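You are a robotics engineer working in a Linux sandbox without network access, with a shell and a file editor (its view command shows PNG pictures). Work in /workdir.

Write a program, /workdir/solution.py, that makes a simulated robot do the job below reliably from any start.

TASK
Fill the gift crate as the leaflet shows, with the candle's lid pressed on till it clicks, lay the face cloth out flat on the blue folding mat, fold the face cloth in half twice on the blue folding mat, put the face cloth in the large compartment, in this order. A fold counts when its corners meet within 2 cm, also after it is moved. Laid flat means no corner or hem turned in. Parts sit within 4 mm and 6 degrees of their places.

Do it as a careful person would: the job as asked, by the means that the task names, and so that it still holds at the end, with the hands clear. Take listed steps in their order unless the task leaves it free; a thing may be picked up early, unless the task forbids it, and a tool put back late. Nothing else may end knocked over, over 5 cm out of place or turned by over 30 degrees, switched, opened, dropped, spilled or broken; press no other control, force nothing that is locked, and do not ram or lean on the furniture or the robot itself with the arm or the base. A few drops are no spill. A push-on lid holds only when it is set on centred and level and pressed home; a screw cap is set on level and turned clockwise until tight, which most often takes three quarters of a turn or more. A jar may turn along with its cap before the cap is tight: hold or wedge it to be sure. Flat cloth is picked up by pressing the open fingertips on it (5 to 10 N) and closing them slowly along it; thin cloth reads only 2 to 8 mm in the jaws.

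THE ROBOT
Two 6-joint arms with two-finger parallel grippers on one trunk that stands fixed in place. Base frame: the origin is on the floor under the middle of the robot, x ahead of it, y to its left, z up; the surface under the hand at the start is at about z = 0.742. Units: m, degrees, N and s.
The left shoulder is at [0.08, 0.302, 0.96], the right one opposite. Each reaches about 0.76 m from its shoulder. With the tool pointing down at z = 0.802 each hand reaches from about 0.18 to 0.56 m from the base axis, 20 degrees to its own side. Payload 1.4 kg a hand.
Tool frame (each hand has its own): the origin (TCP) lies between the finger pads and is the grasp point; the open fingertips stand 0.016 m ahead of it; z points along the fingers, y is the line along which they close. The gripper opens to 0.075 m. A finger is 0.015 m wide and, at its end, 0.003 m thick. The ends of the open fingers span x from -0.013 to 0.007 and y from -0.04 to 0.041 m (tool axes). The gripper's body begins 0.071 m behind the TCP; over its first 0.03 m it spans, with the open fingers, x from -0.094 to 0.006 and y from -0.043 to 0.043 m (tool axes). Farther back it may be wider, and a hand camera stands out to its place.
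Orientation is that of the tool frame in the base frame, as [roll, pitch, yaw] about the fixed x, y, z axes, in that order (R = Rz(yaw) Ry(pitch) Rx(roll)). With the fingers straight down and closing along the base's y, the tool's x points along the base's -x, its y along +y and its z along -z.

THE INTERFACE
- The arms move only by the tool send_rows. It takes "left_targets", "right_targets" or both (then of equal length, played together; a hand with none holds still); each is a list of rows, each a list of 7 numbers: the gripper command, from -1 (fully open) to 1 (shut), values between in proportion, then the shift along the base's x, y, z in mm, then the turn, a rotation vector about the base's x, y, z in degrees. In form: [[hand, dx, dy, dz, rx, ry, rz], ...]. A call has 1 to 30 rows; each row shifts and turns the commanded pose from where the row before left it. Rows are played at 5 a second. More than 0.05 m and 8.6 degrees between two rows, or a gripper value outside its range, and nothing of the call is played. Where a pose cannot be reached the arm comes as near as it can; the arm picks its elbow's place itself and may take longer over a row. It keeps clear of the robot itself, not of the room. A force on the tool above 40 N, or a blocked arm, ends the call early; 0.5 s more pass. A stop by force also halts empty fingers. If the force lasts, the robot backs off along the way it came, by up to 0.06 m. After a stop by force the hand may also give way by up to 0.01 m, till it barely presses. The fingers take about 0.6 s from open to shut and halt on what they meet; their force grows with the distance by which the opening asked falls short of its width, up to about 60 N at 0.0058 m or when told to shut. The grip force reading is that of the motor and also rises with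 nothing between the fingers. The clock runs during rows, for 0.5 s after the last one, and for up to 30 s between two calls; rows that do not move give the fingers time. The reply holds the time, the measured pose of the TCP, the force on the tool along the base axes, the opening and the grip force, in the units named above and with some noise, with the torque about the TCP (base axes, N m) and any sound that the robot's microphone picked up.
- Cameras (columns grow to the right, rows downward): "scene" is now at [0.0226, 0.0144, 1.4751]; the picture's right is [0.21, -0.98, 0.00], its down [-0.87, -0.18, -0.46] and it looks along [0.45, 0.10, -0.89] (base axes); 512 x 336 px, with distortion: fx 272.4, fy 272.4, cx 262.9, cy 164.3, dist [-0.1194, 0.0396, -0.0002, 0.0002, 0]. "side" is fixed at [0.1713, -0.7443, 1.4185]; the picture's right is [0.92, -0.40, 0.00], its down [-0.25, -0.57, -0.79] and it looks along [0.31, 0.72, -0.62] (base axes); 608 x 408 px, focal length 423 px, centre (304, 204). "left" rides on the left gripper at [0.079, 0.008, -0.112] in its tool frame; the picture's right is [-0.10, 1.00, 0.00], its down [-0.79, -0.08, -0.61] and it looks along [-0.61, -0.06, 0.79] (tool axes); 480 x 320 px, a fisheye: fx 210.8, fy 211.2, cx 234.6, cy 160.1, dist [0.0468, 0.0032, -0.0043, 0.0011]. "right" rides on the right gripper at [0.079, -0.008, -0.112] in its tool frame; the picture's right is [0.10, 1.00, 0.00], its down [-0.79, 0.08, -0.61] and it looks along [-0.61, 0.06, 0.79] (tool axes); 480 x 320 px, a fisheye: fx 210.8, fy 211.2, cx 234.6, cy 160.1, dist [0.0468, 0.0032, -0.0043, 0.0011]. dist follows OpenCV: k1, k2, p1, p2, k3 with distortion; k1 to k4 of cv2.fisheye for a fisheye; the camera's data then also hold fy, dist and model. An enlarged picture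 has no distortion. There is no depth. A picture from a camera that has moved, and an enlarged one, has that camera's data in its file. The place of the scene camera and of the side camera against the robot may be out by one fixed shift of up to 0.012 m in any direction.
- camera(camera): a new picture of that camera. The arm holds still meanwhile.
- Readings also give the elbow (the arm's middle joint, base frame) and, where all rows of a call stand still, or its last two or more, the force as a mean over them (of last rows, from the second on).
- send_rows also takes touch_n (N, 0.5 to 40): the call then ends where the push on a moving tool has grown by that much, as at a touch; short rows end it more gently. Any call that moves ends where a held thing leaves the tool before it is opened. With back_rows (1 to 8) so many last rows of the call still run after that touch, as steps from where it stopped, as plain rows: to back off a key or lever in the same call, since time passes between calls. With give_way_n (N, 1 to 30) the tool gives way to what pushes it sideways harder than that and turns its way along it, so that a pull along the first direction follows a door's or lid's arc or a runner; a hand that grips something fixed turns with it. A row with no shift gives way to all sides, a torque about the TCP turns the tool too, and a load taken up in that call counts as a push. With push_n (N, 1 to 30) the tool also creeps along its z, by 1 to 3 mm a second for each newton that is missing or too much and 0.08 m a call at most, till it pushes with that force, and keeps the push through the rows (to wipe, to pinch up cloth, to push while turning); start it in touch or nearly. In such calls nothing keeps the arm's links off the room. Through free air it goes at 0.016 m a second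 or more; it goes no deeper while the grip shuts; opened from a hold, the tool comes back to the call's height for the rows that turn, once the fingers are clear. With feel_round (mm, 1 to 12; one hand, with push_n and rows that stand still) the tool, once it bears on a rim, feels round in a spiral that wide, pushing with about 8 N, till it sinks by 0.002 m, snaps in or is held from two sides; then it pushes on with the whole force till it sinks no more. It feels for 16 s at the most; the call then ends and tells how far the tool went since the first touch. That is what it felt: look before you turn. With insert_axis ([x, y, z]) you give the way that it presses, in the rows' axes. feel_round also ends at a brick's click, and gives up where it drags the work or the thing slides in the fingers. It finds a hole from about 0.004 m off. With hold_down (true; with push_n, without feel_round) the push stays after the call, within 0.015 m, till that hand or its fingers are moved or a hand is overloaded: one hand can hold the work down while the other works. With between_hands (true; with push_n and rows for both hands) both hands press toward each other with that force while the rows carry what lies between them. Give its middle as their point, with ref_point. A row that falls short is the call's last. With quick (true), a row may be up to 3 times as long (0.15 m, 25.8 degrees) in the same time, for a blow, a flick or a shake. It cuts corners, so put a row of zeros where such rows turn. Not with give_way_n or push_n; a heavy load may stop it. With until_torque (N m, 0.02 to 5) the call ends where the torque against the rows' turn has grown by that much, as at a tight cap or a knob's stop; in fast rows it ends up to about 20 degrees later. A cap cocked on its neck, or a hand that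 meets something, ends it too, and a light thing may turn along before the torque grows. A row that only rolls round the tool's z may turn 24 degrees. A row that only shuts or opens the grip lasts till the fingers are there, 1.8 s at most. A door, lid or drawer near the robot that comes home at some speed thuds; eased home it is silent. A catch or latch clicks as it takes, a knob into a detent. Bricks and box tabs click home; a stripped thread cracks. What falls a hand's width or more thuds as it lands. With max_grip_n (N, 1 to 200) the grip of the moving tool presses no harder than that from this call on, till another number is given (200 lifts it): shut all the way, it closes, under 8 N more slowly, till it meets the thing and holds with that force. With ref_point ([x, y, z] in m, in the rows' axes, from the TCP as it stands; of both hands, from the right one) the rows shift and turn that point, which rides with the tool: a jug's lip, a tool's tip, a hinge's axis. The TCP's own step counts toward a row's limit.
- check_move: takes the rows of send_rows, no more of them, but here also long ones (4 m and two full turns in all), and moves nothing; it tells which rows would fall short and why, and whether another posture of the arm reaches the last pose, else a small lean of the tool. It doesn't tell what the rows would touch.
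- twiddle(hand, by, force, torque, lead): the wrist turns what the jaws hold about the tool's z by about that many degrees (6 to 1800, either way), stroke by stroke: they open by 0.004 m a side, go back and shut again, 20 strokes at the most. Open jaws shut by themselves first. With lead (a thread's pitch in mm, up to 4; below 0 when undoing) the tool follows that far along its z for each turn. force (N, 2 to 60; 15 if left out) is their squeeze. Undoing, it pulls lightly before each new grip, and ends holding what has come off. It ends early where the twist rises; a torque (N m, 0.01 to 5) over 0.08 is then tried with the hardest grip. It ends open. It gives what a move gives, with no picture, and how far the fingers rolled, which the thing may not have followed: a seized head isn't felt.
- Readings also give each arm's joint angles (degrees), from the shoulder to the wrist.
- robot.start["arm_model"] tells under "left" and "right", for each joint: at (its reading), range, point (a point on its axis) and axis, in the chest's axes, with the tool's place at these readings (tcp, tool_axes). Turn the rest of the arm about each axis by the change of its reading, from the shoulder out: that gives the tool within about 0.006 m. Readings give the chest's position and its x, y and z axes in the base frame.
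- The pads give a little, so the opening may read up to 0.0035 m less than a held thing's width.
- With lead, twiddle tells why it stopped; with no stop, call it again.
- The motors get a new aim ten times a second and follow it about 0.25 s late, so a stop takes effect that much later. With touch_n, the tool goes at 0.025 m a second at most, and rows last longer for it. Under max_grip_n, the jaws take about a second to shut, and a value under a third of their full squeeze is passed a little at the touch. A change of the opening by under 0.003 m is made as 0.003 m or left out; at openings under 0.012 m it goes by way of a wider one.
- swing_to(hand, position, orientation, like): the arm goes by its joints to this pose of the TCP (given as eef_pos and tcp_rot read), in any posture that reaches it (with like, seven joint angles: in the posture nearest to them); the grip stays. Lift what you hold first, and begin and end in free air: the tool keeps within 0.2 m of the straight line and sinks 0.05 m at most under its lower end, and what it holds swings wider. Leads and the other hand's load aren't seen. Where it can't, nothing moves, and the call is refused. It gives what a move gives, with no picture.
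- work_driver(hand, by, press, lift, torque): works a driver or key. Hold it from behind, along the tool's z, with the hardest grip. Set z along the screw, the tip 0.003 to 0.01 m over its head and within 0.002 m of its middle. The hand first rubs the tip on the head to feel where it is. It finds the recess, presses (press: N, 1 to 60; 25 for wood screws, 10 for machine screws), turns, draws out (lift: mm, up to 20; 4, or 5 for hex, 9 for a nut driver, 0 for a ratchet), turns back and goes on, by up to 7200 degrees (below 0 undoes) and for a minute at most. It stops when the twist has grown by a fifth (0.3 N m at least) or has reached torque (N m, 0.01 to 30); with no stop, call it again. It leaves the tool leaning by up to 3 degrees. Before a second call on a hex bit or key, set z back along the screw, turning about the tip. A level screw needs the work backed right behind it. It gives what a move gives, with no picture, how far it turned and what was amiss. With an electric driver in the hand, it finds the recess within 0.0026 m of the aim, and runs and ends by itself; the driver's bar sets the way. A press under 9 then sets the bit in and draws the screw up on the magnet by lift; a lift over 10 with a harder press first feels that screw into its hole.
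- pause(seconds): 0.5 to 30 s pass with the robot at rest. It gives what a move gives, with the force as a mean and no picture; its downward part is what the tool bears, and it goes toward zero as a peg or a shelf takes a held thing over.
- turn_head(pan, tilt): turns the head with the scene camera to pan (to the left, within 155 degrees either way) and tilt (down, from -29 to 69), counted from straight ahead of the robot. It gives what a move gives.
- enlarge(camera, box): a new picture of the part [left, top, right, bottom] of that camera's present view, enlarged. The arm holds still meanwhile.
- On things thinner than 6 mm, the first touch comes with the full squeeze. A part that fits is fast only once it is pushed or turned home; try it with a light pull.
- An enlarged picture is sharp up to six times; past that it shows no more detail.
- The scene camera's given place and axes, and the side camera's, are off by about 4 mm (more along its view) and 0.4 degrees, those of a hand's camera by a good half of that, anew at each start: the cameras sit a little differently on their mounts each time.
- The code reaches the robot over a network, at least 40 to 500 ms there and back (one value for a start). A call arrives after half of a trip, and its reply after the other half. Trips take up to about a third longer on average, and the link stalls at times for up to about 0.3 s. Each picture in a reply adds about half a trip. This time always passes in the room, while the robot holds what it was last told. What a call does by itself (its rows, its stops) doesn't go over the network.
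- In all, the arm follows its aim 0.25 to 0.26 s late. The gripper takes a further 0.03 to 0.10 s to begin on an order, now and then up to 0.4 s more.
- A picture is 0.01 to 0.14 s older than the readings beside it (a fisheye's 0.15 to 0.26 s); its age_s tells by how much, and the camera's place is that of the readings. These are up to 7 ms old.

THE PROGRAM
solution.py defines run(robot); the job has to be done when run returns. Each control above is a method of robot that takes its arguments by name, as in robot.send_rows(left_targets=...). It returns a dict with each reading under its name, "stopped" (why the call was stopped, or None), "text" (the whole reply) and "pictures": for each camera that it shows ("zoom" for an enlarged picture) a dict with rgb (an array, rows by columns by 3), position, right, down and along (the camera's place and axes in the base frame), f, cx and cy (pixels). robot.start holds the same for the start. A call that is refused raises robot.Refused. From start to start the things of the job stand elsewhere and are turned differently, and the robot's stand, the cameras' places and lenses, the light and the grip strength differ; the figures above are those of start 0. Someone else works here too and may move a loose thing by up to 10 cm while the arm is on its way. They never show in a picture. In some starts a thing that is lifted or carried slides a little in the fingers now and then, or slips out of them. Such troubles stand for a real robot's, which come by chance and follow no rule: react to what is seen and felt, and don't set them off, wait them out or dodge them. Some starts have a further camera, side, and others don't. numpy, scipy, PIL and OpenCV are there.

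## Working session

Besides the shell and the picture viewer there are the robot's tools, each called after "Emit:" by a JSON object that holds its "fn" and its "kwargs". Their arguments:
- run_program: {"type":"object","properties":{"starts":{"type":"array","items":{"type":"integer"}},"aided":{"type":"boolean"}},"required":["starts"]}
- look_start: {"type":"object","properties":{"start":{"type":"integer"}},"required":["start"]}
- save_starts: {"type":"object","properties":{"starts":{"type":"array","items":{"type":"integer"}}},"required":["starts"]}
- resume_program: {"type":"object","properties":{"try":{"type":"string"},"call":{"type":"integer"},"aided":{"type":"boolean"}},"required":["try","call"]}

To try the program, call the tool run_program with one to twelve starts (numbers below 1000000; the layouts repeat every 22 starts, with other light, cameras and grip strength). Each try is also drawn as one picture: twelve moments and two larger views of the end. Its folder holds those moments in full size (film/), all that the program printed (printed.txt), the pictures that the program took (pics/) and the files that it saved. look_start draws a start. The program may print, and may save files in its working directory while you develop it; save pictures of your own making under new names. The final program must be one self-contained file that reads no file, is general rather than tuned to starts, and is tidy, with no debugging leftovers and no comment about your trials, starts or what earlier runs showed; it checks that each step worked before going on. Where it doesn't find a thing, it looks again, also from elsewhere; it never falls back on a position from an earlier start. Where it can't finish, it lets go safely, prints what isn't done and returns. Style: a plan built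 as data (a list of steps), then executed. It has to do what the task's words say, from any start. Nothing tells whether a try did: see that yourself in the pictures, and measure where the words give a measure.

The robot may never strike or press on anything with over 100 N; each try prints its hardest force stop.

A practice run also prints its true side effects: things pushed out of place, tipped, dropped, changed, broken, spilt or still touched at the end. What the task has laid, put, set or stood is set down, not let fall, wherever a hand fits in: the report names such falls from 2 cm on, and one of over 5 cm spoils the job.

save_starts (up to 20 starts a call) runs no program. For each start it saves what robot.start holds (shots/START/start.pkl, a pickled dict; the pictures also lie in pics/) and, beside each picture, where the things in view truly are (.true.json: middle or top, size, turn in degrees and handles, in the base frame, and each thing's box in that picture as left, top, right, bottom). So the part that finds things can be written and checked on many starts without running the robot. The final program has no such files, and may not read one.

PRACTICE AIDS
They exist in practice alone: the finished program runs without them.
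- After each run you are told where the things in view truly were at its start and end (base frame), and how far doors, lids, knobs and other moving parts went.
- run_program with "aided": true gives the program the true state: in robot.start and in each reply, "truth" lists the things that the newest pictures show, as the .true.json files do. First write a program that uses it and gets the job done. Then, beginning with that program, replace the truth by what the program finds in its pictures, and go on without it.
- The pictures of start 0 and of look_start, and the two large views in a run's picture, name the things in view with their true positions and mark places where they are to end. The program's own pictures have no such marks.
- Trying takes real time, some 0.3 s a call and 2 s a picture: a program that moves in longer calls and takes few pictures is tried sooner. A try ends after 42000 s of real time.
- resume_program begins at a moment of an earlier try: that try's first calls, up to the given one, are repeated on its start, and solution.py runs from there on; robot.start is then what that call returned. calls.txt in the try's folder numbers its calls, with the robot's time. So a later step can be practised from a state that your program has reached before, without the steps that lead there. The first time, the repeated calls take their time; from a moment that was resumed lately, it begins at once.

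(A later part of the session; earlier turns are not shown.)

```bash
cd /workdir && cat src/i_cloth.py src/h_outline.py
```

```text
# ---------------------------------------------------------------- handling the cloth

HOVER = 0.07
PINCH_FORCE = 8
IRONING_WIDTH = 0.024
IRONING_LENGTH = 0.045
TURNS = (0, -15, 15, -30, 30, -45, 45)
TUNE = dict(wide=0.054, lean=45, lean2=45, inset2=0.4, bite2=0.034, pulled=0.8, short2=0.003, bite4=0.04, inset4=0.5)


@dataclass
class Nip:
    """A pinch: where the outer finger meets the cloth's edge, the way into the cloth, and how much of it is gathered.

    The inner finger stays on its spot, the anchor, while the outer one pushes the edge up into a ridge against it.
    """
    edge: np.ndarray
    inward: np.ndarray
    bite: float
    layers: int = 1

    def __post_init__(self):
        self.thickness = self.layers * CLOTH_THICKNESS
        self.width = self.bite + max(0.008, self.thickness)
        self.anchor = at_height(self.edge + self.bite * self.inward, MAT_Z)
        self.facing = bearing(-self.inward)
        self.lean = -np.degrees(np.arcsin(self.thickness / self.width))
        self.station = Station(self.anchor - self.width / 2 * self.inward, self.facing, self.lean, (9, 0), self.width)

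    def stroke(self, points, facing, lean):
        """Stations from this pinch through the points, turning on the way to the facing and the lean."""
        way = np.cumsum(norm(np.diff([self.anchor] + points, axis=0)))
        stations = [Station(point, self.facing + min(1, 2 * share) * wrap(facing - self.facing),
                            self.lean + share * (lean - self.lean), (30, 45)) for point, share in zip(points, way / way[-1])]
        stations[-1].width = IRONING_WIDTH
        return [self.station] + stations


def corner_nip(corner, turn):
    """A pinch on the corner that closes along its diagonal, or turned from that by up to 45 degrees."""
    hem = about(UP, 135 * np.sign(turn)) @ corner.outward
    return Nip(corner.point + abs(turn) / 2250 * hem, about(UP, turn) @ -corner.outward, 0.036 - abs(turn) / 7500)


def folding(nip, onto, lean):
    """Stations that carry the pinched edge over in an arc and lay it on the edge opposite."""
    arc = ((0.05, 0.03), (0.22, 0.078), (0.5, 0.1), (0.78, 0.075), (0.95, 0.035), (1, 2 * nip.thickness + 0.003))
    points = [nip.anchor + share * (onto.anchor - nip.anchor) + height * UP for share, height in arc]
    return nip.stroke(points, bearing(onto.inward), lean)


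@dataclass
class Stroke:
    """What one hand does with the cloth: its pinch, its poses from there on, and how wide it opens at the end.

    On the last stretch it is open and irons out the ridge that it held.
    """
    cost: float
    arm: Arm
    nip: Nip
    poses: list
    release: float


def cheapest(strokes):
    """The cheapest of the strokes, or the first that is easy."""
    best = None
    for stroke in strokes:
        best = stroke if best is None or stroke.cost < best.cost else best
        if best.cost < 1.2:
            break
    return best


class Folder:
    """Spreads, folds and stows the face cloth."""

    def __init__(self, bench):
        self.bench, self.rig, self.arms = bench, bench.rig, bench.arms
        self.crate = bench.parts["crate"]
        self.outline = None

    def spread(self):
        for attempt in range(12):
            self.look(1)
            if self.lies_in(1):
                return
            stalled = attempt % 4 == 3 and self.outline.openness < 0.8
            self.perform(not stalled and self.by_two_corners() or self.by_one_corner(attempt))
        raise Failed("the face cloth does not come out flat")

    def fold(self, layers):
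        """Folds the cloth, which lies in so many layers, in half."""
        for _ in range(4):
            self.perform(self.first_fold() if layers == 1 else self.second_fold(), onto_itself=True)
            self.look(2 * layers)
            if self.lies_in(2 * layers):
                return
            if not self.lies_in(layers):
                break
        raise Failed("the corners of the face cloth do not meet")

    def stow(self):
        for _ in range(4):
            self.perform(self.stowing())
            self.look(4)
            beyond = np.abs(self.crate.pose.local(self.outline.points)[:, :2] - COMPARTMENT[:2]).max()
            if beyond < 0.115 and 0.17 < self.outline.openness < 0.33:
                return
            if not self.lies_in(4):
                break
        raise Failed("the face cloth does not lie folded in the large compartment")

    def look(self, layers):
        """Takes the cloth's outline from the head, with the hands out of the way."""
        self.bench.fixtures["heap"].pose = None
        self.bench.find(self.crate)
        z = MAT_Z + layers * CLOTH_THICKNESS / 2
        for pan in (0, 35, -35):
            try:
                rough = Outline(self.rig.turn_head(pan, HEAD_TILT) if pan else self.rig.look("scene"), z)
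                self.outline = Outline(self.rig.look("scene", rough.points, 0.03), z)
                return
            except Failed:
                continue
            finally:
                if pan:
                    self.rig.turn_head(0, HEAD_TILT)
        raise Failed("the face cloth is not to be seen")

    def lies_in(self, layers):
        """Whether the cloth lies on the mat in so many flat layers."""
        outline, corners = self.outline, self.outline.quad().values()
        beyond = (np.abs(self.bench.mat.local(outline.points)[:, :2]) - MAT_HALF).max()
        if layers == 1:
            return outline.measures(1, 1, 0.016) and beyond < 0.003 and max(corner.flaw for corner in corners) < 2.5
        return beyond < 0.05 and (outline.measures(0.5, 1, 0.016) if layers == 2 else outline.measures(0.52, 0.52, 0.03))

    def by_two_corners(self):
        """The strokes that lay the cloth out by two corners, or first bring one of these within reach; or None."""
        for corners, over in self.hems()[:3]:
            strokes = [self.laying(hand, corners[hand], over) for hand in HANDS]
            worst = max(strokes, key=lambda stroke: stroke.cost)
            side, base, corner = SIDE[worst.arm.hand], worst.arm.chain.base, corners[worst.arm.hand]
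            x = np.clip(corner.point[0], 0.3, 0.42)
            spot = np.array([x, base[1] - side * np.sqrt(0.48 ** 2 - (x - base[0]) ** 2), MAT_Z])
            if worst.cost > 2.2 and (corner.point - spot)[1] * side < 0.02 and norm(corner.point - spot) > 0.02:
                stroke = self.trailing(corner, [(corner.point + spot) / 2 + 0.02 * UP, spot + 0.007 * UP])
                if stroke.cost < np.inf:
                    return [stroke]
            if worst.cost < np.inf:
                return strokes
        return None

    def by_one_corner(self, attempt):
        """The stroke that hangs the cloth from one corner and trails it across the mat, which bares other corners."""
        corners = sorted(self.outline.corners, key=lambda corner: corner.flaw + corner.outward @ direction(137 * attempt) / 2)
        points = list(self.bench.mat([(-0.02, 0.16, 0.33), (-0.02, 0.04, 0.13), (-0.02, -0.08, 0.007)]))
        strokes = (self.trailing(corner, [at_height(corner.point, MAT_Z + 0.15)] + points) for corner in corners)
        return next(([stroke] for stroke in strokes if stroke.cost < np.inf), [])

    def hems(self):
        """Pairs of sharp corners that may be the ends of one hem, best first.

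        Each comes as a corner for each hand, and whether the cloth turns over when it is laid out by them.
        """
        corners, hems = self.outline.corners, []
        for i, first in enumerate(corners):
            between = np.inf
            for second in corners[i + 1:] + corners[:i]:
                flaw, gap = max(first.flaw, second.flaw), second.point - first.point
                if (flaw < min(2.5, between - 0.3) and 0.13 < norm(gap) < 1.07 * CLOTH_SIDE and abs(gap[1]) > 0.08
                        and np.cross(gap, self.outline.middle - first.point)[2] > 0):
                    over = gap[1] < 0
                    # what a fold or a lay has left undone has its free corners at the near end
                    rank = first.flaw + second.flaw - 3 * abs(gap[1]) + over * (0.4 if self.outline.openness > 0.9 else -0.4)
                    hems.append((rank, dict(zip(HANDS, (first, second) if over else (second, first))), over))
                between = min(between, second.flaw)
        return [hem[1:] for hem in sorted(hems, key=lambda hem: hem[0])]

    def plan(self, hand, nip, stations, onward, cost=0.0, release=IRONING_WIDTH):
        last = stations[-1]
        ironed = Station(last.point + IRONING_LENGTH * onward, last.facing, last.lean, last.give, last.width)
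        effort, poses = plan_stroke(self.arms[hand], stations + [ironed], self.bench.things())
        return Stroke(cost + effort, self.arms[hand], nip, poses, release)

    def laying(self, hand, corner, over):
        """The stroke that hangs the cloth from this corner over the mat's near edge and draws it to the far one."""
        mat, side = self.bench.mat, SIDE[hand]
        place = Corner(mat((CLOTH_SIDE / 2 - 0.01, side * (CLOTH_SIDE / 2 + 0.004), 0)), mat.R @ unit((1, side, 0)), 0)

        def stroke(turn):
            nip, end = corner_nip(corner, turn), corner_nip(place, -turn if over else turn)
            x, y, _ = mat.local(end.anchor)
            lay = list(mat([(-0.13, y, 0.3), (-0.17, y, 0.29), (-0.165, y, 0.25), (-0.11, y, 0.19),
                            (0, y, 0.1), (x - 0.03, y, 0.035), (x, y, CLOTH_THICKNESS + 0.003)]))
            lift = [nip.anchor + 0.04 * UP, at_height(0.6 * nip.anchor + 0.4 * lay[0], MAT_Z + 0.2)]
            return self.plan(hand, nip, nip.stroke(lift + lay, end.facing + 180 * over, 45 * over), -end.inward,
                             abs(turn) / 15, IRONING_WIDTH if over else TUNE["wide"])

        return cheapest(map(stroke, TURNS[:5]))

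    def trailing(self, corner, points):
        """The stroke of either hand that lifts the corner and trails it through the points."""
        way = unit(at_height(points[-1] - points[-2], 0))

        def stroke(hand, turn):
            nip = corner_nip(corner, turn)
            facing = nip.facing + np.clip(wrap(bearing(way) + turn - nip.facing), -45, 45)
            return self.plan(hand, nip, nip.stroke([nip.anchor + 0.02 * UP] + points, facing, 0), way, abs(turn) / 45, TUNE["wide"])

        return cheapest(stroke(hand, turn) for turn in TURNS for hand in HANDS)

    def first_fold(self):
        """The strokes that lay the far corners on the near ones."""
        quad = self.outline.quad()

        def stroke(hand, turn):
            nip, onto = corner_nip(quad["far", hand], turn), corner_nip(quad["near", hand], -turn)
            return self.plan(hand, nip, folding(nip, onto, TUNE["lean"]), -onto.inward, abs(turn) / 10)

        return [cheapest(stroke(hand, turn) for turn in TURNS[:5]) for hand in HANDS]

    def side_nip(self, hand, share, bite, layers):
        """A pinch on the left or right edge of the folded cloth, that share of the way from its near end."""
        quad = self.outline.quad()
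        near, far = quad["near", hand].point, quad["far", hand].point
        return Nip(self.outline.nearest(near + share * (far - near)), SIDE[hand] * np.cross(unit(far - near), UP), bite, layers)

    def second_fold(self):
        """The stroke that lays the right end on the left one, which leaves the crease toward the crate."""
        nip, onto = self.side_nip("right", TUNE["inset2"], TUNE["bite2"], 2), self.side_nip("left", TUNE["inset2"], TUNE["bite2"] + TUNE["short2"], 2)
        return [min((self.plan(hand, nip, folding(nip, onto, TUNE["lean2"]), -onto.inward) for hand in HANDS),
                    key=lambda stroke: stroke.cost)]

    def stowing(self):
        """The stroke that takes the folded cloth by its crease and trails it over the crate's wall."""
        nip, crate = self.side_nip("right", TUNE["inset4"], TUNE["bite4"], 4), self.crate.pose
        points = [nip.anchor + 0.05 * UP, nip.anchor + 0.11 * UP - 0.05 * nip.inward]
        points += list(crate([COMPARTMENT + (0.14 * (TUNE["inset4"] - 0.5), y, z) for y, z in ((0.085, 0.115), (0.005, 0.08), (-0.027, 0.045), (-0.035, 0.016))]))
        return [self.plan("right", nip, nip.stroke(points, crate.yaw - 90, -10), UP)]

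    def perform(self, strokes, onto_itself=False):
        """Carries the strokes out as far as they go, and leaves the hands clear."""
        if max((stroke.cost for stroke in strokes), default=np.inf) == np.inf:
            raise Failed("there is no way to take the face cloth as it lies")
        try:
            self.pinch(strokes, onto_itself)
            self.carry(strokes, onto_itself)
            self.let_go(strokes)
        except Failed as failure:
            print(f"face cloth: {failure}")
        self.free_hands()

    def pinch(self, strokes, onto_itself):
        """Finds the edge anew from each hand, presses the open fingertips on it and closes them slowly."""
        rig = self.rig
        self.bench.travel({s.arm.hand: s.poses[0].raised(HOVER) for s in strokes},
                          {s.arm.hand: s.nip.width for s in strokes}, ease=4)
        tools = {}
        for s in strokes:
            rig.come_to_rest(s.arm)
            shift = self.outline.shift_in(rig.look(s.arm.hand), s.nip.edge)
            if shift is None:
                raise Failed("it is no longer where it was")
            tools[s.arm.hand] = s.poses[0].shifted(shift)
        self.bear_down(tools)
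        shut = {s.arm.hand: s.arm.aim.shifted(s.nip.inward * (s.nip.width / 2 - s.nip.thickness)) for s in strokes}
        felt = [np.clip(s.arm.pose(TIP)[2] - s.poses[0](TIP)[2], -0.004, 0.004) for s in strokes]
        if rig.move(shut, rows=6, widths=dict.fromkeys(shut, 0.0), rest=1):
            rig.grip(dict.fromkeys(shut, 0.0))
        if any(s.arm.opening < 0.0015 + 0.0025 * np.log2(s.nip.layers) for s in strokes):
            rig.move({hand: tool.raised(0.005) for hand, tool in tools.items()}, rows=3,
                     widths={s.arm.hand: s.nip.width for s in strokes})
            raise Failed("the jaws did not get hold of it")
        # where the inner fingers have not stayed on their spots, they have pulled the whole cloth along
        pulled = TUNE["pulled"] * onto_itself * np.mean([s.arm.pose(TIP) - shut[s.arm.hand](TIP) for s in strokes], 0)
        for s, height in zip(strokes, felt):
            s.poses = [s.arm.pose.raised(0.005)] + [pose.shifted(at_height(pulled, height)) for pose in s.poses[1:]]

    def bear_down(self, tools):
        """Lowers the open fingertips to these poses, and on till they press. An arm is stiffer the nearer its hand is."""
        arms = {hand: self.arms[hand] for hand in tools}
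        idle = {hand: arm.force[2] for hand, arm in arms.items()}
        give = {hand: norm((tools[hand].p - arm.chain.base)[:2]) ** 2 / 300 for hand, arm in arms.items()}
        ways = {hand: [tool.raised(0.015), tool.raised(0.003 - PINCH_FORCE * give[hand])] for hand, tool in tools.items()}
        if self.rig.move(ways, 0.1, 2, rest=2, max_grip_n=200):
            raise Failed("a hand was stopped on its way to it")
        for _ in range(3):
            missing = {hand: PINCH_FORCE + idle[hand] - arm.force[2] for hand, arm in arms.items()}
            if max(map(abs, missing.values())) < 2.5:
                break
            self.rig.move({hand: arm.aim.raised(-np.clip(missing[hand] * give[hand], -0.004, 0.006))
                           for hand, arm in arms.items()}, rest=2)

    def carry(self, strokes, onto_itself):
        """Takes the hands through their poses.

        If the cloth slips from one of them, the other still lays it down; a fold that is not nearly done it takes back.
        """
        stopped = self.rig.move({s.arm.hand: s.poses[1:-1] for s in strokes}, 0.15, ease=2)
        if not stopped:
            return
        self.rig.call("pause", seconds=0.5)
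        if all(s.arm.opening < 0.001 for s in strokes):
            raise Failed(stopped)
        print(f"face cloth: {stopped}")
        last = len(strokes[0].poses) - 2
        reached = np.argmin([norm(pose.p - strokes[0].arm.pose.p) for pose in strokes[0].poses[:last]])
        for s in strokes:
            back = s.poses[reached::-1] + [s.poses[0].shifted(-IRONING_LENGTH * s.nip.inward)]
            s.poses = back if onto_itself and reached < last - 2 else s.poses[reached + 1:]
        stopped = self.rig.move({s.arm.hand: s.poses[:-1] for s in strokes}, 0.15, ease=2)
        if stopped:
            raise Failed(stopped)

    def let_go(self, strokes):
        """Opens the jaws and draws the trailing finger over the ridge that they held."""
        self.rig.move({s.arm.hand: s.poses[-2].toward(s.poses[-1], (s.release - IRONING_WIDTH) / 2 / IRONING_LENGTH) for s in strokes},
                      rows=2, rest=1, widths={s.arm.hand: s.release + s.nip.thickness / 2 for s in strokes})
        self.rig.move({s.arm.hand: s.poses[-1] for s in strokes}, 0.06,
                      widths={s.arm.hand: IRONING_WIDTH + s.nip.thickness / 2 for s in strokes})

    def free_hands(self):
        """Lowers what cloth is still held, opens the jaws and lifts the hands clear."""
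        rig = self.rig
        holding = {hand: arm.aim.at_height(MAT_Z + 0.07) for hand, arm in self.arms.items()
                   if arm.width == 0 and arm.opening > 0.001 and arm.pose.p[2] > MAT_Z + 0.09}
        if holding:
            rig.move(holding, 0.12)
        shut = {hand: arm.opening + IRONING_WIDTH for hand, arm in self.arms.items() if arm.width == 0}
        if shut:
            rig.grip(shut)
        low = {hand: arm.aim.at_height(MAT_Z + 0.11) for hand, arm in self.arms.items() if arm.aim.p[2] < MAT_Z + 0.1}
        if low:
            rig.move(low, 0.15)
        for arm in self.arms.values():
            rig.take_bearings(arm)


# ---------------------------------------------------------------- seeing the cloth

CLOTH_SIDE = 0.276
CLOTH_THICKNESS = 0.004
ENDS = {"far": 1.0, "near": -1.0}


@dataclass
class Corner:
    """A corner of the cloth's outline, the way it points, and its flaw: under 1 where it is sharp and square."""
    point: np.ndarray
    outward: np.ndarray
    flaw: float


class Outline:
    """The outline of the cloth in one picture: a point every millimetre, counter-clockwise seen from above."""

    def __init__(self, view, z):
        mask = largest_blob(cv2.GaussianBlur(np.float32(view.mask("cloth")), (0, 0), 1) > 0.5)
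        if mask.sum() < 300:
            raise Failed("the face cloth is not to be seen")
        contour = max(cv2.findContours(np.uint8(mask), cv2.RETR_EXTERNAL, cv2.CHAIN_APPROX_NONE)[0], key=len)[:, 0]
        points = view.on_plane(ndimage.gaussian_filter1d(np.float64(contour), 1, 0, mode="wrap"), z)
        way = np.cumsum(norm(points - np.roll(points, 1, 0)))
        self.points = np.stack([np.interp(np.arange(0, way[-1], 0.001), way, x, period=way[-1]) for x in points.T], 1)
        self.openness = cv2.contourArea(np.float32(self.points[:, :2])) / CLOTH_SIDE ** 2
        self.middle = self.points.mean(0)
        self.normals = np.cross(unit(self.ahead(3) - self.ahead(-3)), UP)
        beside = view.project(self.points + 0.005 * self.normals)
        self.free = view.lookup(~view.fingers, beside)
        self.corners = self.find_corners()

    def ahead(self, millimetres):
        return np.roll(self.points, -millimetres, 0)

    def turning(self, near, far):
        """The angle by which the outline turns between its stretches so far before and behind each point."""
        before, after = self.ahead(-near) - self.ahead(-far), self.ahead(far) - self.ahead(near)
        return wrap(bearing(after.T) - bearing(before.T))

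    def find_corners(self):
        tight, wide = self.turning(0, 6), self.turning(5, 20)
        hidden = ndimage.uniform_filter1d(np.float64(~self.free), 41, mode="wrap")
        flaws = np.maximum(68 - tight, 0) / 15 + ((wide - 88) / 25) ** 2 + ((self.turning(20, 45) - 95) / 65) ** 2 + 5 * hidden
        outward = unit(unit(self.ahead(-5) - self.ahead(-25)) + unit(self.ahead(5) - self.ahead(25)))
        peaks = (tight == ndimage.maximum_filter1d(tight, 25, mode="wrap")) & (wide > 35)
        return [Corner(self.points[i], outward[i], flaws[i]) for i in np.flatnonzero(peaks)]

    def quad(self):
        """The four outermost corners of a cloth that lies about square to the robot, by end and side."""
        points = {(end, hand): self.points[np.argmax(self.points @ (x, y, 0))] for end, x in ENDS.items() for hand, y in SIDE.items()}
        quad = {}
        for (end, hand), point in points.items():
            sides = [unit(point - other) for key, other in points.items() if (key[0] == end) != (key[1] == hand)]
            flaw = min((corner.flaw for corner in self.corners if norm(corner.point - point) < 0.006), default=9)
            quad[end, hand] = Corner(point, unit(sum(sides)), flaw)
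        return quad

    def measures(self, depth, width, tolerance):
        """Whether the outline is a rectangle of these shares of the cloth's side."""
        far_left, far_right, near_left, near_right = (corner.point for corner in self.quad().values())
        sides = norm(np.array([far_left - near_left, far_right - near_right, far_left - far_right, near_left - near_right]))
        return (np.abs(sides - CLOTH_SIDE * np.repeat((depth, width), 2)).max() < tolerance
                and abs(self.openness - depth * width) < 0.06)

    def nearest(self, point):
        return self.points[np.argmin(norm(self.points - point))]

    def shift_in(self, view, point):
        """How far off the edge near the point shows in another picture; None if it isn't there any more."""
        near = np.flatnonzero(self.free & (norm(self.points - point) < 0.06))[::3]
        steps = np.arange(-0.012, 0.0121, 0.001)
        shifts = np.array([(x, y, 0) for x in steps for y in steps])
        evidence = (2.0 * view.mask("cloth") - 1) * ~view.fingers
        votes = np.concatenate([np.sign(depth) * view.lookup(evidence, view.project(
            shifts[:, None] + (self.points - depth * self.normals)[near])) for depth in (-0.005, -0.0015, 0.0015, 0.005)], 1)
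        scores = votes.sum(1) / (np.abs(votes).sum(1) + 5) - 8 * norm(shifts)
        return shifts[scores.argmax()] if scores.max() > 0.35 else None
```

Emit:
{"fn": "run_program", "kwargs": {"starts": [44,79,63,54,82,89,49,52,65,105,86,48], "aided": true}}

```text
start 44: the program ran to its end; ended at 416 s after 270 calls; force stops 0; side effects: none; picture: runs/017_start44/film.png
truly, at the start (base frame, m): crate divider middle [0.47, -0.42, 0.771], turned -6.0 degrees; cork insert middle [0.565, -0.241, 0.753], turned -93.0 degrees; shower gel bottle middle [0.505, 0.464, 0.781], turned 76.0 degrees; lotion bottle middle [0.594, 0.139, 0.781], turned 96.0 degrees; lip balm stick middle [0.532, 0.416, 0.774], turned -127.0 degrees; bath salts jar middle [0.447, 0.369, 0.771], turned -123.0 degrees; travel candle middle [0.525, 0.34, 0.762], turned -117.0 degrees; candle lid middle [0.573, 0.076, 0.746], turned -23.0 degrees; face cloth middle [0.268, 0.43, 0.761], its own corners [[0.309, 0.496, 0.746], [0.219, 0.451, 0.743], [0.213, 0.299, 0.743], [0.375, 0.462, 0.745]], 34% lying open; blue folding mat top [0.38, 0.065, 0.742], turned -90.0 degrees; large compartment top [0.345, -0.23, 0.745], turned -90.0 degrees; gift crate middle [0.38, -0.23, 0.763], turned -90.0 degrees
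truly, at the end (base frame, m): crate divider middle [0.445, -0.232, 0.772], turned 90.0 degrees; cork insert middle [0.485, -0.232, 0.759], turned -90.0 degrees; shower gel bottle middle [0.486, -0.158, 0.799], turned -24.0 degrees; lotion bottle middle [0.486, -0.193, 0.799], turned 36.0 degrees; lip balm stick middle [0.486, -0.223, 0.792], turned 123.0 degrees; bath salts jar middle [0.485, -0.257, 0.789], turned -163.0 degrees; travel candle middle [0.486, -0.301, 0.78], turned 153.0 degrees; candle lid middle [0.486, -0.301, 0.801], turned -16.0 degrees; face cloth middle [0.268, 0.43, 0.761], its own corners [[0.309, 0.496, 0.746], [0.219, 0.451, 0.743], [0.213, 0.299, 0.743], [0.375, 0.462, 0.745]], 34% lying open; blue folding mat top [0.38, 0.065, 0.742], turned -90.0 degrees; large compartment top [0.345, -0.231, 0.745], turned -90.0 degrees; divider holder middle [0.47, -0.42, 0.748], turned -5.0 degrees; gift crate middle [0.38, -0.231, 0.763], turned -90.0 degrees
EXC .dump((rec.n,o.points,b.rig.gains['scene'],(b.rig.head_seat.p,b.rig.head_seat.R),(b.mat.p,b.mat.R)),of); of.flush()
                   ^^^^^^
AttributeError: 'NoneType' object has no attribute 'quad'

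start 79: the program ran to its end; ended at 210 s after 122 calls; force stops 2, the hardest at 40 N; side effects: bath divider is still touched; picture: runs/017_start79/film.png
truly, at the start (base frame, m): crate divider middle [0.524, -0.565, 0.771], turned -5.0 degrees; cork insert middle [0.786, -0.465, 0.753], turned -167.0 degrees; shower gel bottle middle [0.522, 0.387, 0.781], turned -131.0 degrees; lotion bottle middle [0.713, 0.278, 0.781], turned 52.0 degrees; lip balm stick middle [0.703, 0.21, 0.774], turned 68.0 degrees; bath salts jar middle [0.656, 0.131, 0.771], turned -142.0 degrees; travel candle middle [0.592, 0.277, 0.762], turned -68.0 degrees; candle lid middle [0.719, -0.077, 0.746], turned -7.0 degrees; face cloth middle [0.48, 0.156, 0.761], its own corners [[0.507, 0.229, 0.747], [0.427, 0.169, 0.743], [0.452, 0.016, 0.745], [0.577, 0.206, 0.747]], 34% lying open; blue folding mat top [0.53, -0.085, 0.742], turned -90.0 degrees; large compartment top [0.495, -0.38, 0.745], turned -90.0 degrees; gift crate middle [0.53, -0.38, 0.763], turned -90.0 degrees
truly, at the end (base frame, m): crate divider middle [0.421, -0.067, 0.768], turned 120.0 degrees; cork insert middle [0.786, -0.465, 0.753], turned -167.0 degrees; shower gel bottle middle [0.522, 0.387, 0.781], turned -131.0 degrees; lotion bottle middle [0.713, 0.278, 0.781], turned 52.0 degrees; lip balm stick middle [0.703, 0.21, 0.774], turned 68.0 degrees; bath salts jar middle [0.656, 0.131, 0.771], turned -142.0 degrees; travel candle middle [0.592, 0.277, 0.762], turned -68.0 degrees; candle lid middle [0.719, -0.077, 0.746], turned -7.0 degrees; face cloth middle [0.48, 0.156, 0.761], its own corners [[0.507, 0.229, 0.747], [0.427, 0.169, 0.743], [0.452, 0.016, 0.745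], [0.577, 0.206, 0.747]], 34% lying open; blue folding mat top [0.53, -0.085, 0.742], turned -90.0 degrees; large compartment top [0.466, -0.38, 0.745], turned -90.0 degrees; gift crate middle [0.501, -0.38, 0.763], turned -90.0 degrees; leaflet middle [0.862, -0.043, 0.873], turned -87.0 degrees; yellow ribbon spool middle [0.436, 0.845, 0.77], turned -90.0 degrees

start 63: the program ran to its end; ended at 808 s after 461 calls; force stops 0; side effects: none; picture: runs/017_start63/film.png
truly, at the start (base frame, m): crate divider middle [0.456, -0.486, 0.771], turned -16.0 degrees; cork insert middle [0.679, -0.195, 0.753], turned 92.0 degrees; shower gel bottle middle [0.435, 0.373, 0.781], turned 166.0 degrees; lotion bottle middle [0.525, 0.217, 0.781], turned -53.0 degrees; lip balm stick middle [0.693, 0.071, 0.774], turned 62.0 degrees; bath salts jar middle [0.588, 0.201, 0.771], turned 71.0 degrees; travel candle middle [0.684, 0.227, 0.762], turned 90.0 degrees; candle lid middle [0.783, 0.232, 0.746], turned 122.0 degrees; face cloth middle [0.372, 0.24, 0.761], its own corners [[0.408, 0.311, 0.743], [0.322, 0.257, 0.743], [0.328, 0.104, 0.745], [0.475, 0.279, 0.745]], 34% lying open; blue folding mat top [0.48, -0.035, 0.742], turned -90.0 degrees; large compartment top [0.445, -0.33, 0.745], turned -90.0 degrees; gift crate middle [0.48, -0.33, 0.763], turned -90.0 degrees
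truly, at the end (base frame, m): crate divider middle [0.545, -0.33, 0.772], turned -90.0 degrees; cork insert middle [0.585, -0.331, 0.759], turned -90.0 degrees; shower gel bottle middle [0.586, -0.257, 0.799], turned 76.0 degrees; lotion bottle middle [0.586, -0.292, 0.799], turned -124.0 degrees; lip balm stick middle [0.586, -0.323, 0.792], turned 2.0 degrees; bath salts jar middle [0.585, -0.356, 0.789], turned -132.0 degrees; travel candle middle [0.586, -0.399, 0.78], turned 9.0 degrees; candle lid middle [0.586, -0.399, 0.801], turned 101.0 degrees; face cloth middle [0.372, 0.24, 0.761], its own corners [[0.408, 0.311, 0.743], [0.322, 0.257, 0.743], [0.328, 0.104, 0.745], [0.475, 0.279, 0.745]], 34% lying open; blue folding mat top [0.48, -0.035, 0.742], turned -90.0 degrees; large compartment top [0.445, -0.33, 0.745], turned -90.0 degrees; divider holder middle [0.456, -0.486, 0.748], turned -15.0 degrees; gift crate middle [0.48, -0.33, 0.763], turned -90.0 degrees
EXC .dump((rec.n,o.points,b.rig.gains['scene'],(b.rig.head_seat.p,b.rig.head_seat.R),(b.mat.p,b.mat.R)),of); of.flush()
                   ^^^^^^
AttributeError: 'NoneType' object has no attribute 'quad'

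start 54: the program ran to its end; ended at 395 s after 215 calls; force stops 0; side effects: none; picture: runs/017_start54/film.png
truly, at the start (base frame, m): crate divider middle [0.47, -0.513, 0.771], turned -11.0 degrees; cork insert middle [0.757, -0.342, 0.753], turned -124.0 degrees; shower gel bottle middle [0.688, 0.084, 0.781], turned -81.0 degrees; lotion bottle middle [0.603, 0.291, 0.781], turned 101.0 degrees; lip balm stick middle [0.694, -0.013, 0.774], turned 128.0 degrees; bath salts jar middle [0.577, 0.389, 0.771], turned 108.0 degrees; travel candle middle [0.544, 0.177, 0.762], turned -53.0 degrees; candle lid middle [0.662, 0.281, 0.746], turned 7.0 degrees; face cloth middle [0.364, 0.276, 0.763], its own corners [[0.399, 0.346, 0.743], [0.321, 0.289, 0.743], [0.329, 0.142, 0.743], [0.469, 0.309, 0.745]], 32% lying open; blue folding mat top [0.48, -0.035, 0.742], turned -90.0 degrees; large compartment top [0.445, -0.33, 0.745], turned -90.0 degrees; gift crate middle [0.48, -0.33, 0.763], turned -90.0 degrees; divider holder middle [0.47, -0.513, 0.748], turned -11.0 degrees
truly, at the end (base frame, m): crate divider middle [0.545, -0.328, 0.772], turned -90.0 degrees; cork insert middle [0.584, -0.33, 0.759], turned -91.0 degrees; shower gel bottle middle [0.496, 0.0, 0.756], turned -90.0 degrees; lotion bottle middle [0.585, -0.291, 0.799], turned 9.0 degrees; lip balm stick middle [0.584, -0.322, 0.792], turned 108.0 degrees; bath salts jar middle [0.577, 0.389, 0.771], turned 108.0 degrees; travel candle middle [0.544, 0.177, 0.762], turned -53.0 degrees; candle lid middle [0.662, 0.281, 0.746], turned 7.0 degrees; face cloth middle [0.364, 0.276, 0.763], its own corners [[0.399, 0.346, 0.743], [0.321, 0.289, 0.743], [0.329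, 0.142, 0.743], [0.469, 0.309, 0.745]], 32% lying open; blue folding mat top [0.48, -0.035, 0.742], turned -90.0 degrees; large compartment top [0.445, -0.329, 0.745], turned -90.0 degrees; gift crate middle [0.48, -0.329, 0.763], turned -90.0 degrees; leaflet middle [0.835, 0.047, 0.873], turned -86.0 degrees

start 82: the program ran to its end; ended at 817 s after 515 calls; force stops 0; side effects: none; picture: runs/017_start82/film.png
truly, at the start (base frame, m): crate divider middle [0.441, -0.536, 0.771], turned 16.0 degrees; cork insert middle [0.72, -0.48, 0.753], turned 91.0 degrees; shower gel bottle middle [0.628, 0.219, 0.781], turned 54.0 degrees; lotion bottle middle [0.685, 0.044, 0.781], turned 51.0 degrees; lip balm stick middle [0.568, 0.139, 0.774], turned 83.0 degrees; bath salts jar middle [0.55, 0.219, 0.771], turned 166.0 degrees; travel candle middle [0.668, 0.104, 0.762], turned -144.0 degrees; candle lid middle [0.722, 0.223, 0.746], turned 1.0 degrees; face cloth middle [0.352, 0.164, 0.761], its own corners [[0.389, 0.231, 0.747], [0.3, 0.182, 0.743], [0.311, 0.024, 0.744], [0.451, 0.208, 0.744]], 33% lying open; blue folding mat top [0.48, -0.085, 0.742], turned -90.0 degrees; large compartment top [0.445, -0.38, 0.745], turned -90.0 degrees; gift crate middle [0.48, -0.38, 0.763], turned -90.0 degrees
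truly, at the end (base frame, m): crate divider middle [0.546, -0.379, 0.772], turned -90.0 degrees; cork insert middle [0.585, -0.381, 0.759], turned -90.0 degrees; shower gel bottle middle [0.586, -0.308, 0.799], turned -26.0 degrees; lotion bottle middle [0.586, -0.342, 0.799], turned -19.0 degrees; lip balm stick middle [0.586, -0.373, 0.792], turned 5.0 degrees; bath salts jar middle [0.586, -0.406, 0.789], turned 86.0 degrees; travel candle middle [0.586, -0.45, 0.78], turned 126.0 degrees; candle lid middle [0.59, -0.462, 0.799], turned -141.0 degrees; face cloth middle [0.352, 0.164, 0.761], its own corners [[0.389, 0.231, 0.747], [0.3, 0.182, 0.743], [0.311, 0.024, 0.744], [0.451, 0.208, 0.744]], 33% lying open; blue folding mat top [0.48, -0.085, 0.742], turned -90.0 degrees; large compartment top [0.445, -0.38, 0.745], turned -90.0 degrees; divider holder middle [0.441, -0.538, 0.748], turned 16.0 degrees; gift crate middle [0.48, -0.38, 0.763], turned -90.0 degrees; yellow ribbon spool middle [0.386, 0.845, 0.77], turned -90.0 degrees; purple ribbon spool middle [0.438, 0.845, 0.77], turned -90.0 degrees

start 89: the program ran to its end; ended at 651 s after 344 calls; force stops 0; side effects: none; picture: runs/017_start89/film.png
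truly, at the start (base frame, m): crate divider middle [0.518, -0.563, 0.771], turned -19.0 degrees; cork insert middle [0.735, -0.475, 0.753], turned -21.0 degrees; shower gel bottle middle [0.674, 0.194, 0.781], turned 164.0 degrees; lotion bottle middle [0.609, 0.199, 0.781], turned 159.0 degrees; lip balm stick middle [0.59, 0.278, 0.774], turned 96.0 degrees; bath salts jar middle [0.764, 0.165, 0.771], turned 20.0 degrees; travel candle middle [0.686, -0.052, 0.762], turned -70.0 degrees; candle lid middle [0.553, 0.367, 0.746], turned -74.0 degrees; face cloth middle [0.386, 0.28, 0.762], its own corners [[0.428, 0.344, 0.748], [0.336, 0.302, 0.743], [0.338, 0.146, 0.743], [0.487, 0.314, 0.745]], 33% lying open; blue folding mat top [0.48, -0.085, 0.742], turned -90.0 degrees; large compartment top [0.445, -0.38, 0.745], turned -90.0 degrees; gift crate middle [0.48, -0.38, 0.763], turned -90.0 degrees
truly, at the end (base frame, m): crate divider middle [0.545, -0.379, 0.772], turned -90.0 degrees; cork insert middle [0.585, -0.379, 0.759], turned -90.0 degrees; shower gel bottle middle [0.586, -0.305, 0.799], turned 95.0 degrees; lotion bottle middle [0.586, -0.34, 0.799], turned 55.0 degrees; lip balm stick middle [0.585, -0.372, 0.792], turned 6.0 degrees; bath salts jar middle [0.586, -0.404, 0.789], turned 45.0 degrees; travel candle middle [0.586, -0.448, 0.78], turned -108.0 degrees; candle lid middle [0.586, -0.448, 0.801], turned 137.0 degrees; face cloth middle [0.386, 0.28, 0.762], its own corners [[0.428, 0.344, 0.748], [0.336, 0.302, 0.743], [0.338, 0.146, 0.743], [0.487, 0.314, 0.745]], 33% lying open; blue folding mat top [0.48, -0.085, 0.742], turned -90.0 degrees; large compartment top [0.445, -0.38, 0.745], turned -90.0 degrees; gift crate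 middle [0.48, -0.38, 0.763], turned -90.0 degrees; divider holder middle [0.518, -0.563, 0.748], turned -19.0 degrees; yellow ribbon spool middle [0.386, 0.845, 0.77], turned -90.0 degrees; purple ribbon spool middle [0.438, 0.845, 0.77], turned -90.0 degrees
EXC .dump((rec.n,o.points,b.rig.gains['scene'],(b.rig.head_seat.p,b.rig.head_seat.R),(b.mat.p,b.mat.R)),of); of.flush()
                   ^^^^^^
AttributeError: 'NoneType' object has no attribute 'quad'

start 49: the program ran to its end; ended at 448 s after 276 calls; force stops 0; side effects: none; picture: runs/017_start49/film.png
truly, at the start (base frame, m): crate divider middle [0.431, -0.557, 0.771], turned 18.0 degrees; cork insert middle [0.651, -0.485, 0.753], turned 31.0 degrees; shower gel bottle middle [0.52, 0.181, 0.781], turned -59.0 degrees; lotion bottle middle [0.526, 0.246, 0.781], turned 22.0 degrees; lip balm stick middle [0.532, 0.124, 0.774], turned 76.0 degrees; bath salts jar middle [0.586, 0.14, 0.771], turned -144.0 degrees; travel candle middle [0.46, 0.131, 0.762], turned -120.0 degrees; candle lid middle [0.451, 0.233, 0.746], turned -2.0 degrees; face cloth middle [0.263, 0.195, 0.761], its own corners [[0.291, 0.268, 0.747], [0.21, 0.211, 0.743], [0.222, 0.062, 0.745], [0.36, 0.241, 0.745]], 33% lying open; blue folding mat top [0.38, -0.085, 0.742], turned -90.0 degrees; large compartment top [0.345, -0.38, 0.745], turned -90.0 degrees; gift crate middle [0.38, -0.38, 0.763], turned -90.0 degrees; leaflet middle [0.732, -0.106, 0.873], turned -89.0 degrees; divider holder middle [0.431, -0.557, 0.748], turned 18.0 degrees; yellow ribbon spool middle [0.286, 0.845, 0.77], turned -90.0 degrees
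truly, at the end (base frame, m): crate divider middle [0.445, -0.38, 0.772], turned -90.0 degrees; cork insert middle [0.483, -0.38, 0.759], turned -89.0 degrees; shower gel bottle middle [0.482, -0.306, 0.799], turned -144.0 degrees; lotion bottle middle [0.483, -0.341, 0.799], turned -43.0 degrees; lip balm stick middle [0.484, -0.371, 0.792], turned 28.0 degrees; bath salts jar middle [0.484, -0.405, 0.789], turned -157.0 degrees; travel candle middle [0.485, -0.448, 0.78], turned -179.0 degrees; candle lid middle [0.485, -0.448, 0.801], turned -152.0 degrees; face cloth middle [0.263, 0.195, 0.761], its own corners [[0.291, 0.268, 0.747], [0.21, 0.211, 0.743], [0.222, 0.062, 0.745], [0.36, 0.241, 0.745]], 33% lying open; blue folding mat top [0.38, -0.085, 0.742], turned -90.0 degrees; large compartment top [0.345, -0.38, 0.745], turned -90.0 degrees; gift crate middle [0.38, -0.38, 0.763], turned -90.0 degrees; divider holder middle [0.432, -0.559, 0.748], turned 19.0 degrees; purple ribbon spool middle [0.338, 0.845, 0.77], turned -90.0 degrees; spool holder middle [0.39, 0.845, 0.747], turned 0.0 degrees
EXC .dump((rec.n,o.points,b.rig.gains['scene'],(b.rig.head_seat.p,b.rig.head_seat.R),(b.mat.p,b.mat.R)),of); of.flush()
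                   ^^^^^^
AttributeError: 'NoneType' object has no attribute 'quad'

start 52: the program ran to its end; ended at 477 s after 323 calls; force stops 0; side effects: none; picture: runs/017_start52/film.png
truly, at the start (base frame, m): crate divider middle [0.357, -0.397, 0.771], turned -17.0 degrees; cork insert middle [0.623, -0.045, 0.754], turned -89.0 degrees; shower gel bottle middle [0.52, 0.392, 0.781], turned -69.0 degrees; lotion bottle middle [0.432, 0.498, 0.781], turned -128.0 degrees; lip balm stick middle [0.631, 0.284, 0.774], turned -153.0 degrees; bath salts jar middle [0.499, 0.302, 0.771], turned 121.0 degrees; travel candle middle [0.334, 0.51, 0.762], turned 164.0 degrees; candle lid middle [0.569, 0.304, 0.746], turned -107.0 degrees; face cloth middle [0.335, 0.345, 0.761], its own corners [[0.353, 0.419, 0.745], [0.28, 0.351, 0.743], [0.327, 0.204, 0.745], [0.426, 0.41, 0.744]], 34% lying open; blue folding mat top [0.43, 0.065, 0.742], turned -90.0 degrees; large compartment top [0.395, -0.23, 0.745], turned -90.0 degrees; gift crate middle [0.43, -0.23, 0.763], turned -90.0 degrees; divider holder middle [0.357, -0.397, 0.748], turned -17.0 degrees
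truly, at the end (base frame, m): crate divider middle [0.496, -0.231, 0.772], turned 90.0 degrees; cork insert middle [0.536, -0.232, 0.759], turned -90.0 degrees; shower gel bottle middle [0.536, -0.158, 0.799], turned -169.0 degrees; lotion bottle middle [0.536, -0.193, 0.799], turned 122.0 degrees; lip balm stick middle [0.536, -0.223, 0.792], turned 127.0 degrees; bath salts jar middle [0.536, -0.256, 0.789], turned 80.0 degrees; travel candle middle [0.536, -0.301, 0.78], turned 74.0 degrees; candle lid middle [0.536, -0.301, 0.801], turned -128.0 degrees; face cloth middle [0.335, 0.345, 0.761], its own corners [[0.353, 0.419, 0.745], [0.28, 0.351, 0.743], [0.327, 0.204, 0.745], [0.426, 0.41, 0.744]], 34% lying open; blue folding mat top [0.43, 0.065, 0.742], turned -90.0 degrees; large compartment top [0.396, -0.231, 0.745], turned -90.0 degrees; divider holder middle [0.357, -0.397, 0.748], turned -17.0 degrees; gift crate middle [0.431, -0.231, 0.763], turned -90.0 degrees
EXC .dump((rec.n,o.points,b.rig.gains['scene'],(b.rig.head_seat.p,b.rig.head_seat.R),(b.mat.p,b.mat.R)),of); of.flush()
                   ^^^^^^
AttributeError: 'NoneType' object has no attribute 'quad'

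start 65: the program ran to its end; ended at 516 s after 349 calls; force stops 0; side effects: none; picture: runs/017_start65/film.png
truly, at the start (base frame, m): crate divider middle [0.474, -0.491, 0.771], turned -22.0 degrees; cork insert middle [0.755, -0.397, 0.753], turned -78.0 degrees; shower gel bottle middle [0.549, 0.341, 0.781], turned 152.0 degrees; lotion bottle middle [0.511, 0.183, 0.781], turned 102.0 degrees; lip balm stick middle [0.535, 0.277, 0.774], turned 120.0 degrees; bath salts jar middle [0.662, -0.02, 0.772], turned 156.0 degrees; travel candle middle [0.612, 0.417, 0.762], turned -137.0 degrees; candle lid middle [0.625, 0.207, 0.746], turned -61.0 degrees; face cloth middle [0.368, 0.223, 0.762], its own corners [[0.378, 0.301, 0.748], [0.313, 0.224, 0.743], [0.368, 0.081, 0.745], [0.445, 0.296, 0.744]], 33% lying open; blue folding mat top [0.48, -0.035, 0.742], turned -90.0 degrees; large compartment top [0.445, -0.33, 0.745], turned -90.0 degrees; gift crate middle [0.48, -0.33, 0.763], turned -90.0 degrees
truly, at the end (base frame, m): crate divider middle [0.546, -0.329, 0.772], turned -90.0 degrees; cork insert middle [0.585, -0.329, 0.759], turned -90.0 degrees; shower gel bottle middle [0.586, -0.255, 0.799], turned 74.0 degrees; lotion bottle middle [0.585, -0.29, 0.799], turned 31.0 degrees; lip balm stick middle [0.586, -0.322, 0.792], turned 42.0 degrees; bath salts jar middle [0.586, -0.355, 0.789], turned 126.0 degrees; travel candle middle [0.586, -0.397, 0.78], turned 121.0 degrees; candle lid middle [0.586, -0.397, 0.801], turned 177.0 degrees; face cloth middle [0.368, 0.223, 0.762], its own corners [[0.378, 0.301, 0.748], [0.313, 0.224, 0.743], [0.368, 0.081, 0.745], [0.445, 0.296, 0.744]], 33% lying open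; blue folding mat top [0.48, -0.035, 0.742], turned -90.0 degrees; large compartment top [0.446, -0.33, 0.745], turned -90.0 degrees; divider holder middle [0.474, -0.491, 0.748], turned -22.0 degrees; gift crate middle [0.481, -0.33, 0.763], turned -90.0 degrees
EXC .dump((rec.n,o.points,b.rig.gains['scene'],(b.rig.head_seat.p,b.rig.head_seat.R),(b.mat.p,b.mat.R)),of); of.flush()
                   ^^^^^^
AttributeError: 'NoneType' object has no attribute 'quad'

start 105: the program ran to its end; ended at 387 s after 280 calls; force stops 0; side effects: none; picture: runs/017_start105/film.png
truly, at the start (base frame, m): crate divider middle [0.352, -0.366, 0.771], turned -34.0 degrees; cork insert middle [0.623, -0.171, 0.753], turned -92.0 degrees; shower gel bottle middle [0.673, 0.47, 0.781], turned 6.0 degrees; lotion bottle middle [0.625, 0.446, 0.781], turned 174.0 degrees; lip balm stick middle [0.634, 0.047, 0.774], turned -66.0 degrees; bath salts jar middle [0.495, 0.51, 0.771], turned -9.0 degrees; travel candle middle [0.492, 0.364, 0.762], turned -140.0 degrees; candle lid middle [0.612, 0.351, 0.746], turned 76.0 degrees; face cloth middle [0.325, 0.433, 0.762], its own corners [[0.366, 0.499, 0.748], [0.275, 0.455, 0.743], [0.275, 0.3, 0.743], [0.417, 0.466, 0.746]], 33% lying open; blue folding mat top [0.43, 0.115, 0.742], turned -90.0 degrees; large compartment top [0.395, -0.18, 0.745], turned -90.0 degrees; divider holder middle [0.352, -0.366, 0.748], turned -34.0 degrees; gift crate middle [0.43, -0.18, 0.763], turned -90.0 degrees
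truly, at the end (base frame, m): crate divider middle [0.496, -0.181, 0.772], turned 90.0 degrees; cork insert middle [0.535, -0.182, 0.759], turned -90.0 degrees; shower gel bottle middle [0.536, -0.107, 0.799], turned -92.0 degrees; lotion bottle middle [0.536, -0.143, 0.799], turned 84.0 degrees; lip balm stick middle [0.536, -0.172, 0.792], turned -126.0 degrees; bath salts jar middle [0.536, -0.207, 0.789], turned -79.0 degrees; travel candle middle [0.536, -0.25, 0.78], turned 160.0 degrees; candle lid middle [0.536, -0.25, 0.801], turned 37.0 degrees; face cloth middle [0.325, 0.433, 0.762], its own corners [[0.366, 0.499, 0.748], [0.275, 0.455, 0.743], [0.275, 0.3, 0.743], [0.417, 0.466, 0.746]], 33% lying open; blue folding mat top [0.43, 0.115, 0.742], turned -90.0 degrees; large compartment top [0.395, -0.181, 0.745], turned -90.0 degrees; divider holder middle [0.354, -0.365, 0.748], turned -35.0 degrees; gift crate middle [0.43, -0.181, 0.763], turned -90.0 degrees
EXC .dump((rec.n,o.points,b.rig.gains['scene'],(b.rig.head_seat.p,b.rig.head_seat.R),(b.mat.p,b.mat.R)),of); of.flush()
                   ^^^^^^
AttributeError: 'NoneType' object has no attribute 'quad'

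start 86: the program ran to its end; ended at 445 s after 357 calls; force stops 0; side effects: none; picture: runs/017_start86/film.png
truly, at the start (base frame, m): crate divider middle [0.392, -0.374, 0.771], turned -21.0 degrees; cork insert middle [0.617, -0.142, 0.753], turned -93.0 degrees; shower gel bottle middle [0.521, 0.357, 0.781], turned -173.0 degrees; lotion bottle middle [0.573, 0.482, 0.781], turned 116.0 degrees; lip balm stick middle [0.754, 0.431, 0.774], turned 150.0 degrees; bath salts jar middle [0.48, 0.448, 0.771], turned 104.0 degrees; travel candle middle [0.619, 0.313, 0.762], turned 176.0 degrees; candle lid middle [0.606, 0.416, 0.746], turned -136.0 degrees; face cloth middle [0.343, 0.455, 0.762], its own corners [[0.386, 0.506, 0.743], [0.294, 0.478, 0.743], [0.286, 0.324, 0.743], [0.449, 0.489, 0.744]], 33% lying open; blue folding mat top [0.43, 0.115, 0.742], turned -90.0 degrees; large compartment top [0.395, -0.18, 0.745], turned -90.0 degrees; gift crate middle [0.43, -0.18, 0.763], turned -90.0 degrees; divider holder middle [0.392, -0.374, 0.748], turned -21.0 degrees
truly, at the end (base frame, m): crate divider middle [0.498, -0.182, 0.772], turned 90.0 degrees; cork insert middle [0.534, -0.181, 0.759], turned -90.0 degrees; shower gel bottle middle [0.521, 0.357, 0.781], turned -173.0 degrees; lotion bottle middle [0.573, 0.482, 0.781], turned 116.0 degrees; lip balm stick middle [0.754, 0.431, 0.774], turned 150.0 degrees; bath salts jar middle [0.48, 0.448, 0.771], turned 104.0 degrees; travel candle middle [0.619, 0.313, 0.762], turned 176.0 degrees; candle lid middle [0.606, 0.416, 0.746], turned -136.0 degrees; face cloth middle [0.343, 0.455, 0.762], its own corners [[0.386, 0.506, 0.743], [0.294, 0.478, 0.743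], [0.286, 0.324, 0.743], [0.449, 0.489, 0.744]], 33% lying open; blue folding mat top [0.43, 0.115, 0.742], turned -90.0 degrees; large compartment top [0.397, -0.181, 0.745], turned -90.0 degrees; divider holder middle [0.392, -0.374, 0.748], turned -21.0 degrees; gift crate middle [0.432, -0.182, 0.763], turned -90.0 degrees

start 48: the program ran to its end; ended at 478 s after 276 calls; force stops 0; side effects: none; picture: runs/017_start48/film.png
truly, at the start (base frame, m): crate divider middle [0.415, -0.34, 0.771], turned 13.0 degrees; cork insert middle [0.642, -0.291, 0.753], turned 92.0 degrees; shower gel bottle middle [0.642, 0.187, 0.781], turned -109.0 degrees; lotion bottle middle [0.687, 0.447, 0.781], turned 56.0 degrees; lip balm stick middle [0.506, 0.582, 0.774], turned 130.0 degrees; bath salts jar middle [0.635, 0.273, 0.771], turned 27.0 degrees; travel candle middle [0.491, 0.372, 0.762], turned 54.0 degrees; candle lid middle [0.652, 0.387, 0.746], turned 9.0 degrees; face cloth middle [0.321, 0.353, 0.763], its own corners [[0.355, 0.423, 0.743], [0.277, 0.366, 0.743], [0.286, 0.217, 0.745], [0.427, 0.383, 0.745]], 32% lying open; blue folding mat top [0.43, 0.115, 0.742], turned -90.0 degrees; large compartment top [0.395, -0.18, 0.745], turned -90.0 degrees; gift crate middle [0.43, -0.18, 0.763], turned -90.0 degrees; divider holder middle [0.415, -0.34, 0.748], turned 13.0 degrees
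truly, at the end (base frame, m): crate divider middle [0.496, -0.181, 0.772], turned 90.0 degrees; cork insert middle [0.535, -0.18, 0.759], turned -90.0 degrees; shower gel bottle middle [0.535, -0.106, 0.799], turned -178.0 degrees; lotion bottle middle [0.535, -0.141, 0.799], turned -25.0 degrees; lip balm stick middle [0.536, -0.171, 0.792], turned 20.0 degrees; bath salts jar middle [0.535, -0.204, 0.789], turned -14.0 degrees; travel candle middle [0.536, -0.248, 0.78], turned -55.0 degrees; candle lid middle [0.536, -0.248, 0.801], turned -32.0 degrees; face cloth middle [0.321, 0.353, 0.763], its own corners [[0.355, 0.423, 0.743], [0.277, 0.366, 0.743], [0.286, 0.217, 0.745], [0.427, 0.383, 0.745]], 32% lying open; blue folding mat top [0.43, 0.115, 0.742], turned -90.0 degrees; large compartment top [0.395, -0.18, 0.745], turned -90.0 degrees; divider holder middle [0.415, -0.342, 0.748], turned 13.0 degrees; gift crate middle [0.43, -0.18, 0.763], turned -90.0 degrees
EXC .dump((rec.n,o.points,b.rig.gains['scene'],(b.rig.head_seat.p,b.rig.head_seat.R),(b.mat.p,b.mat.R)),of); of.flush()
                   ^^^^^^
AttributeError: 'NoneType' object has no attribute 'quad'
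```

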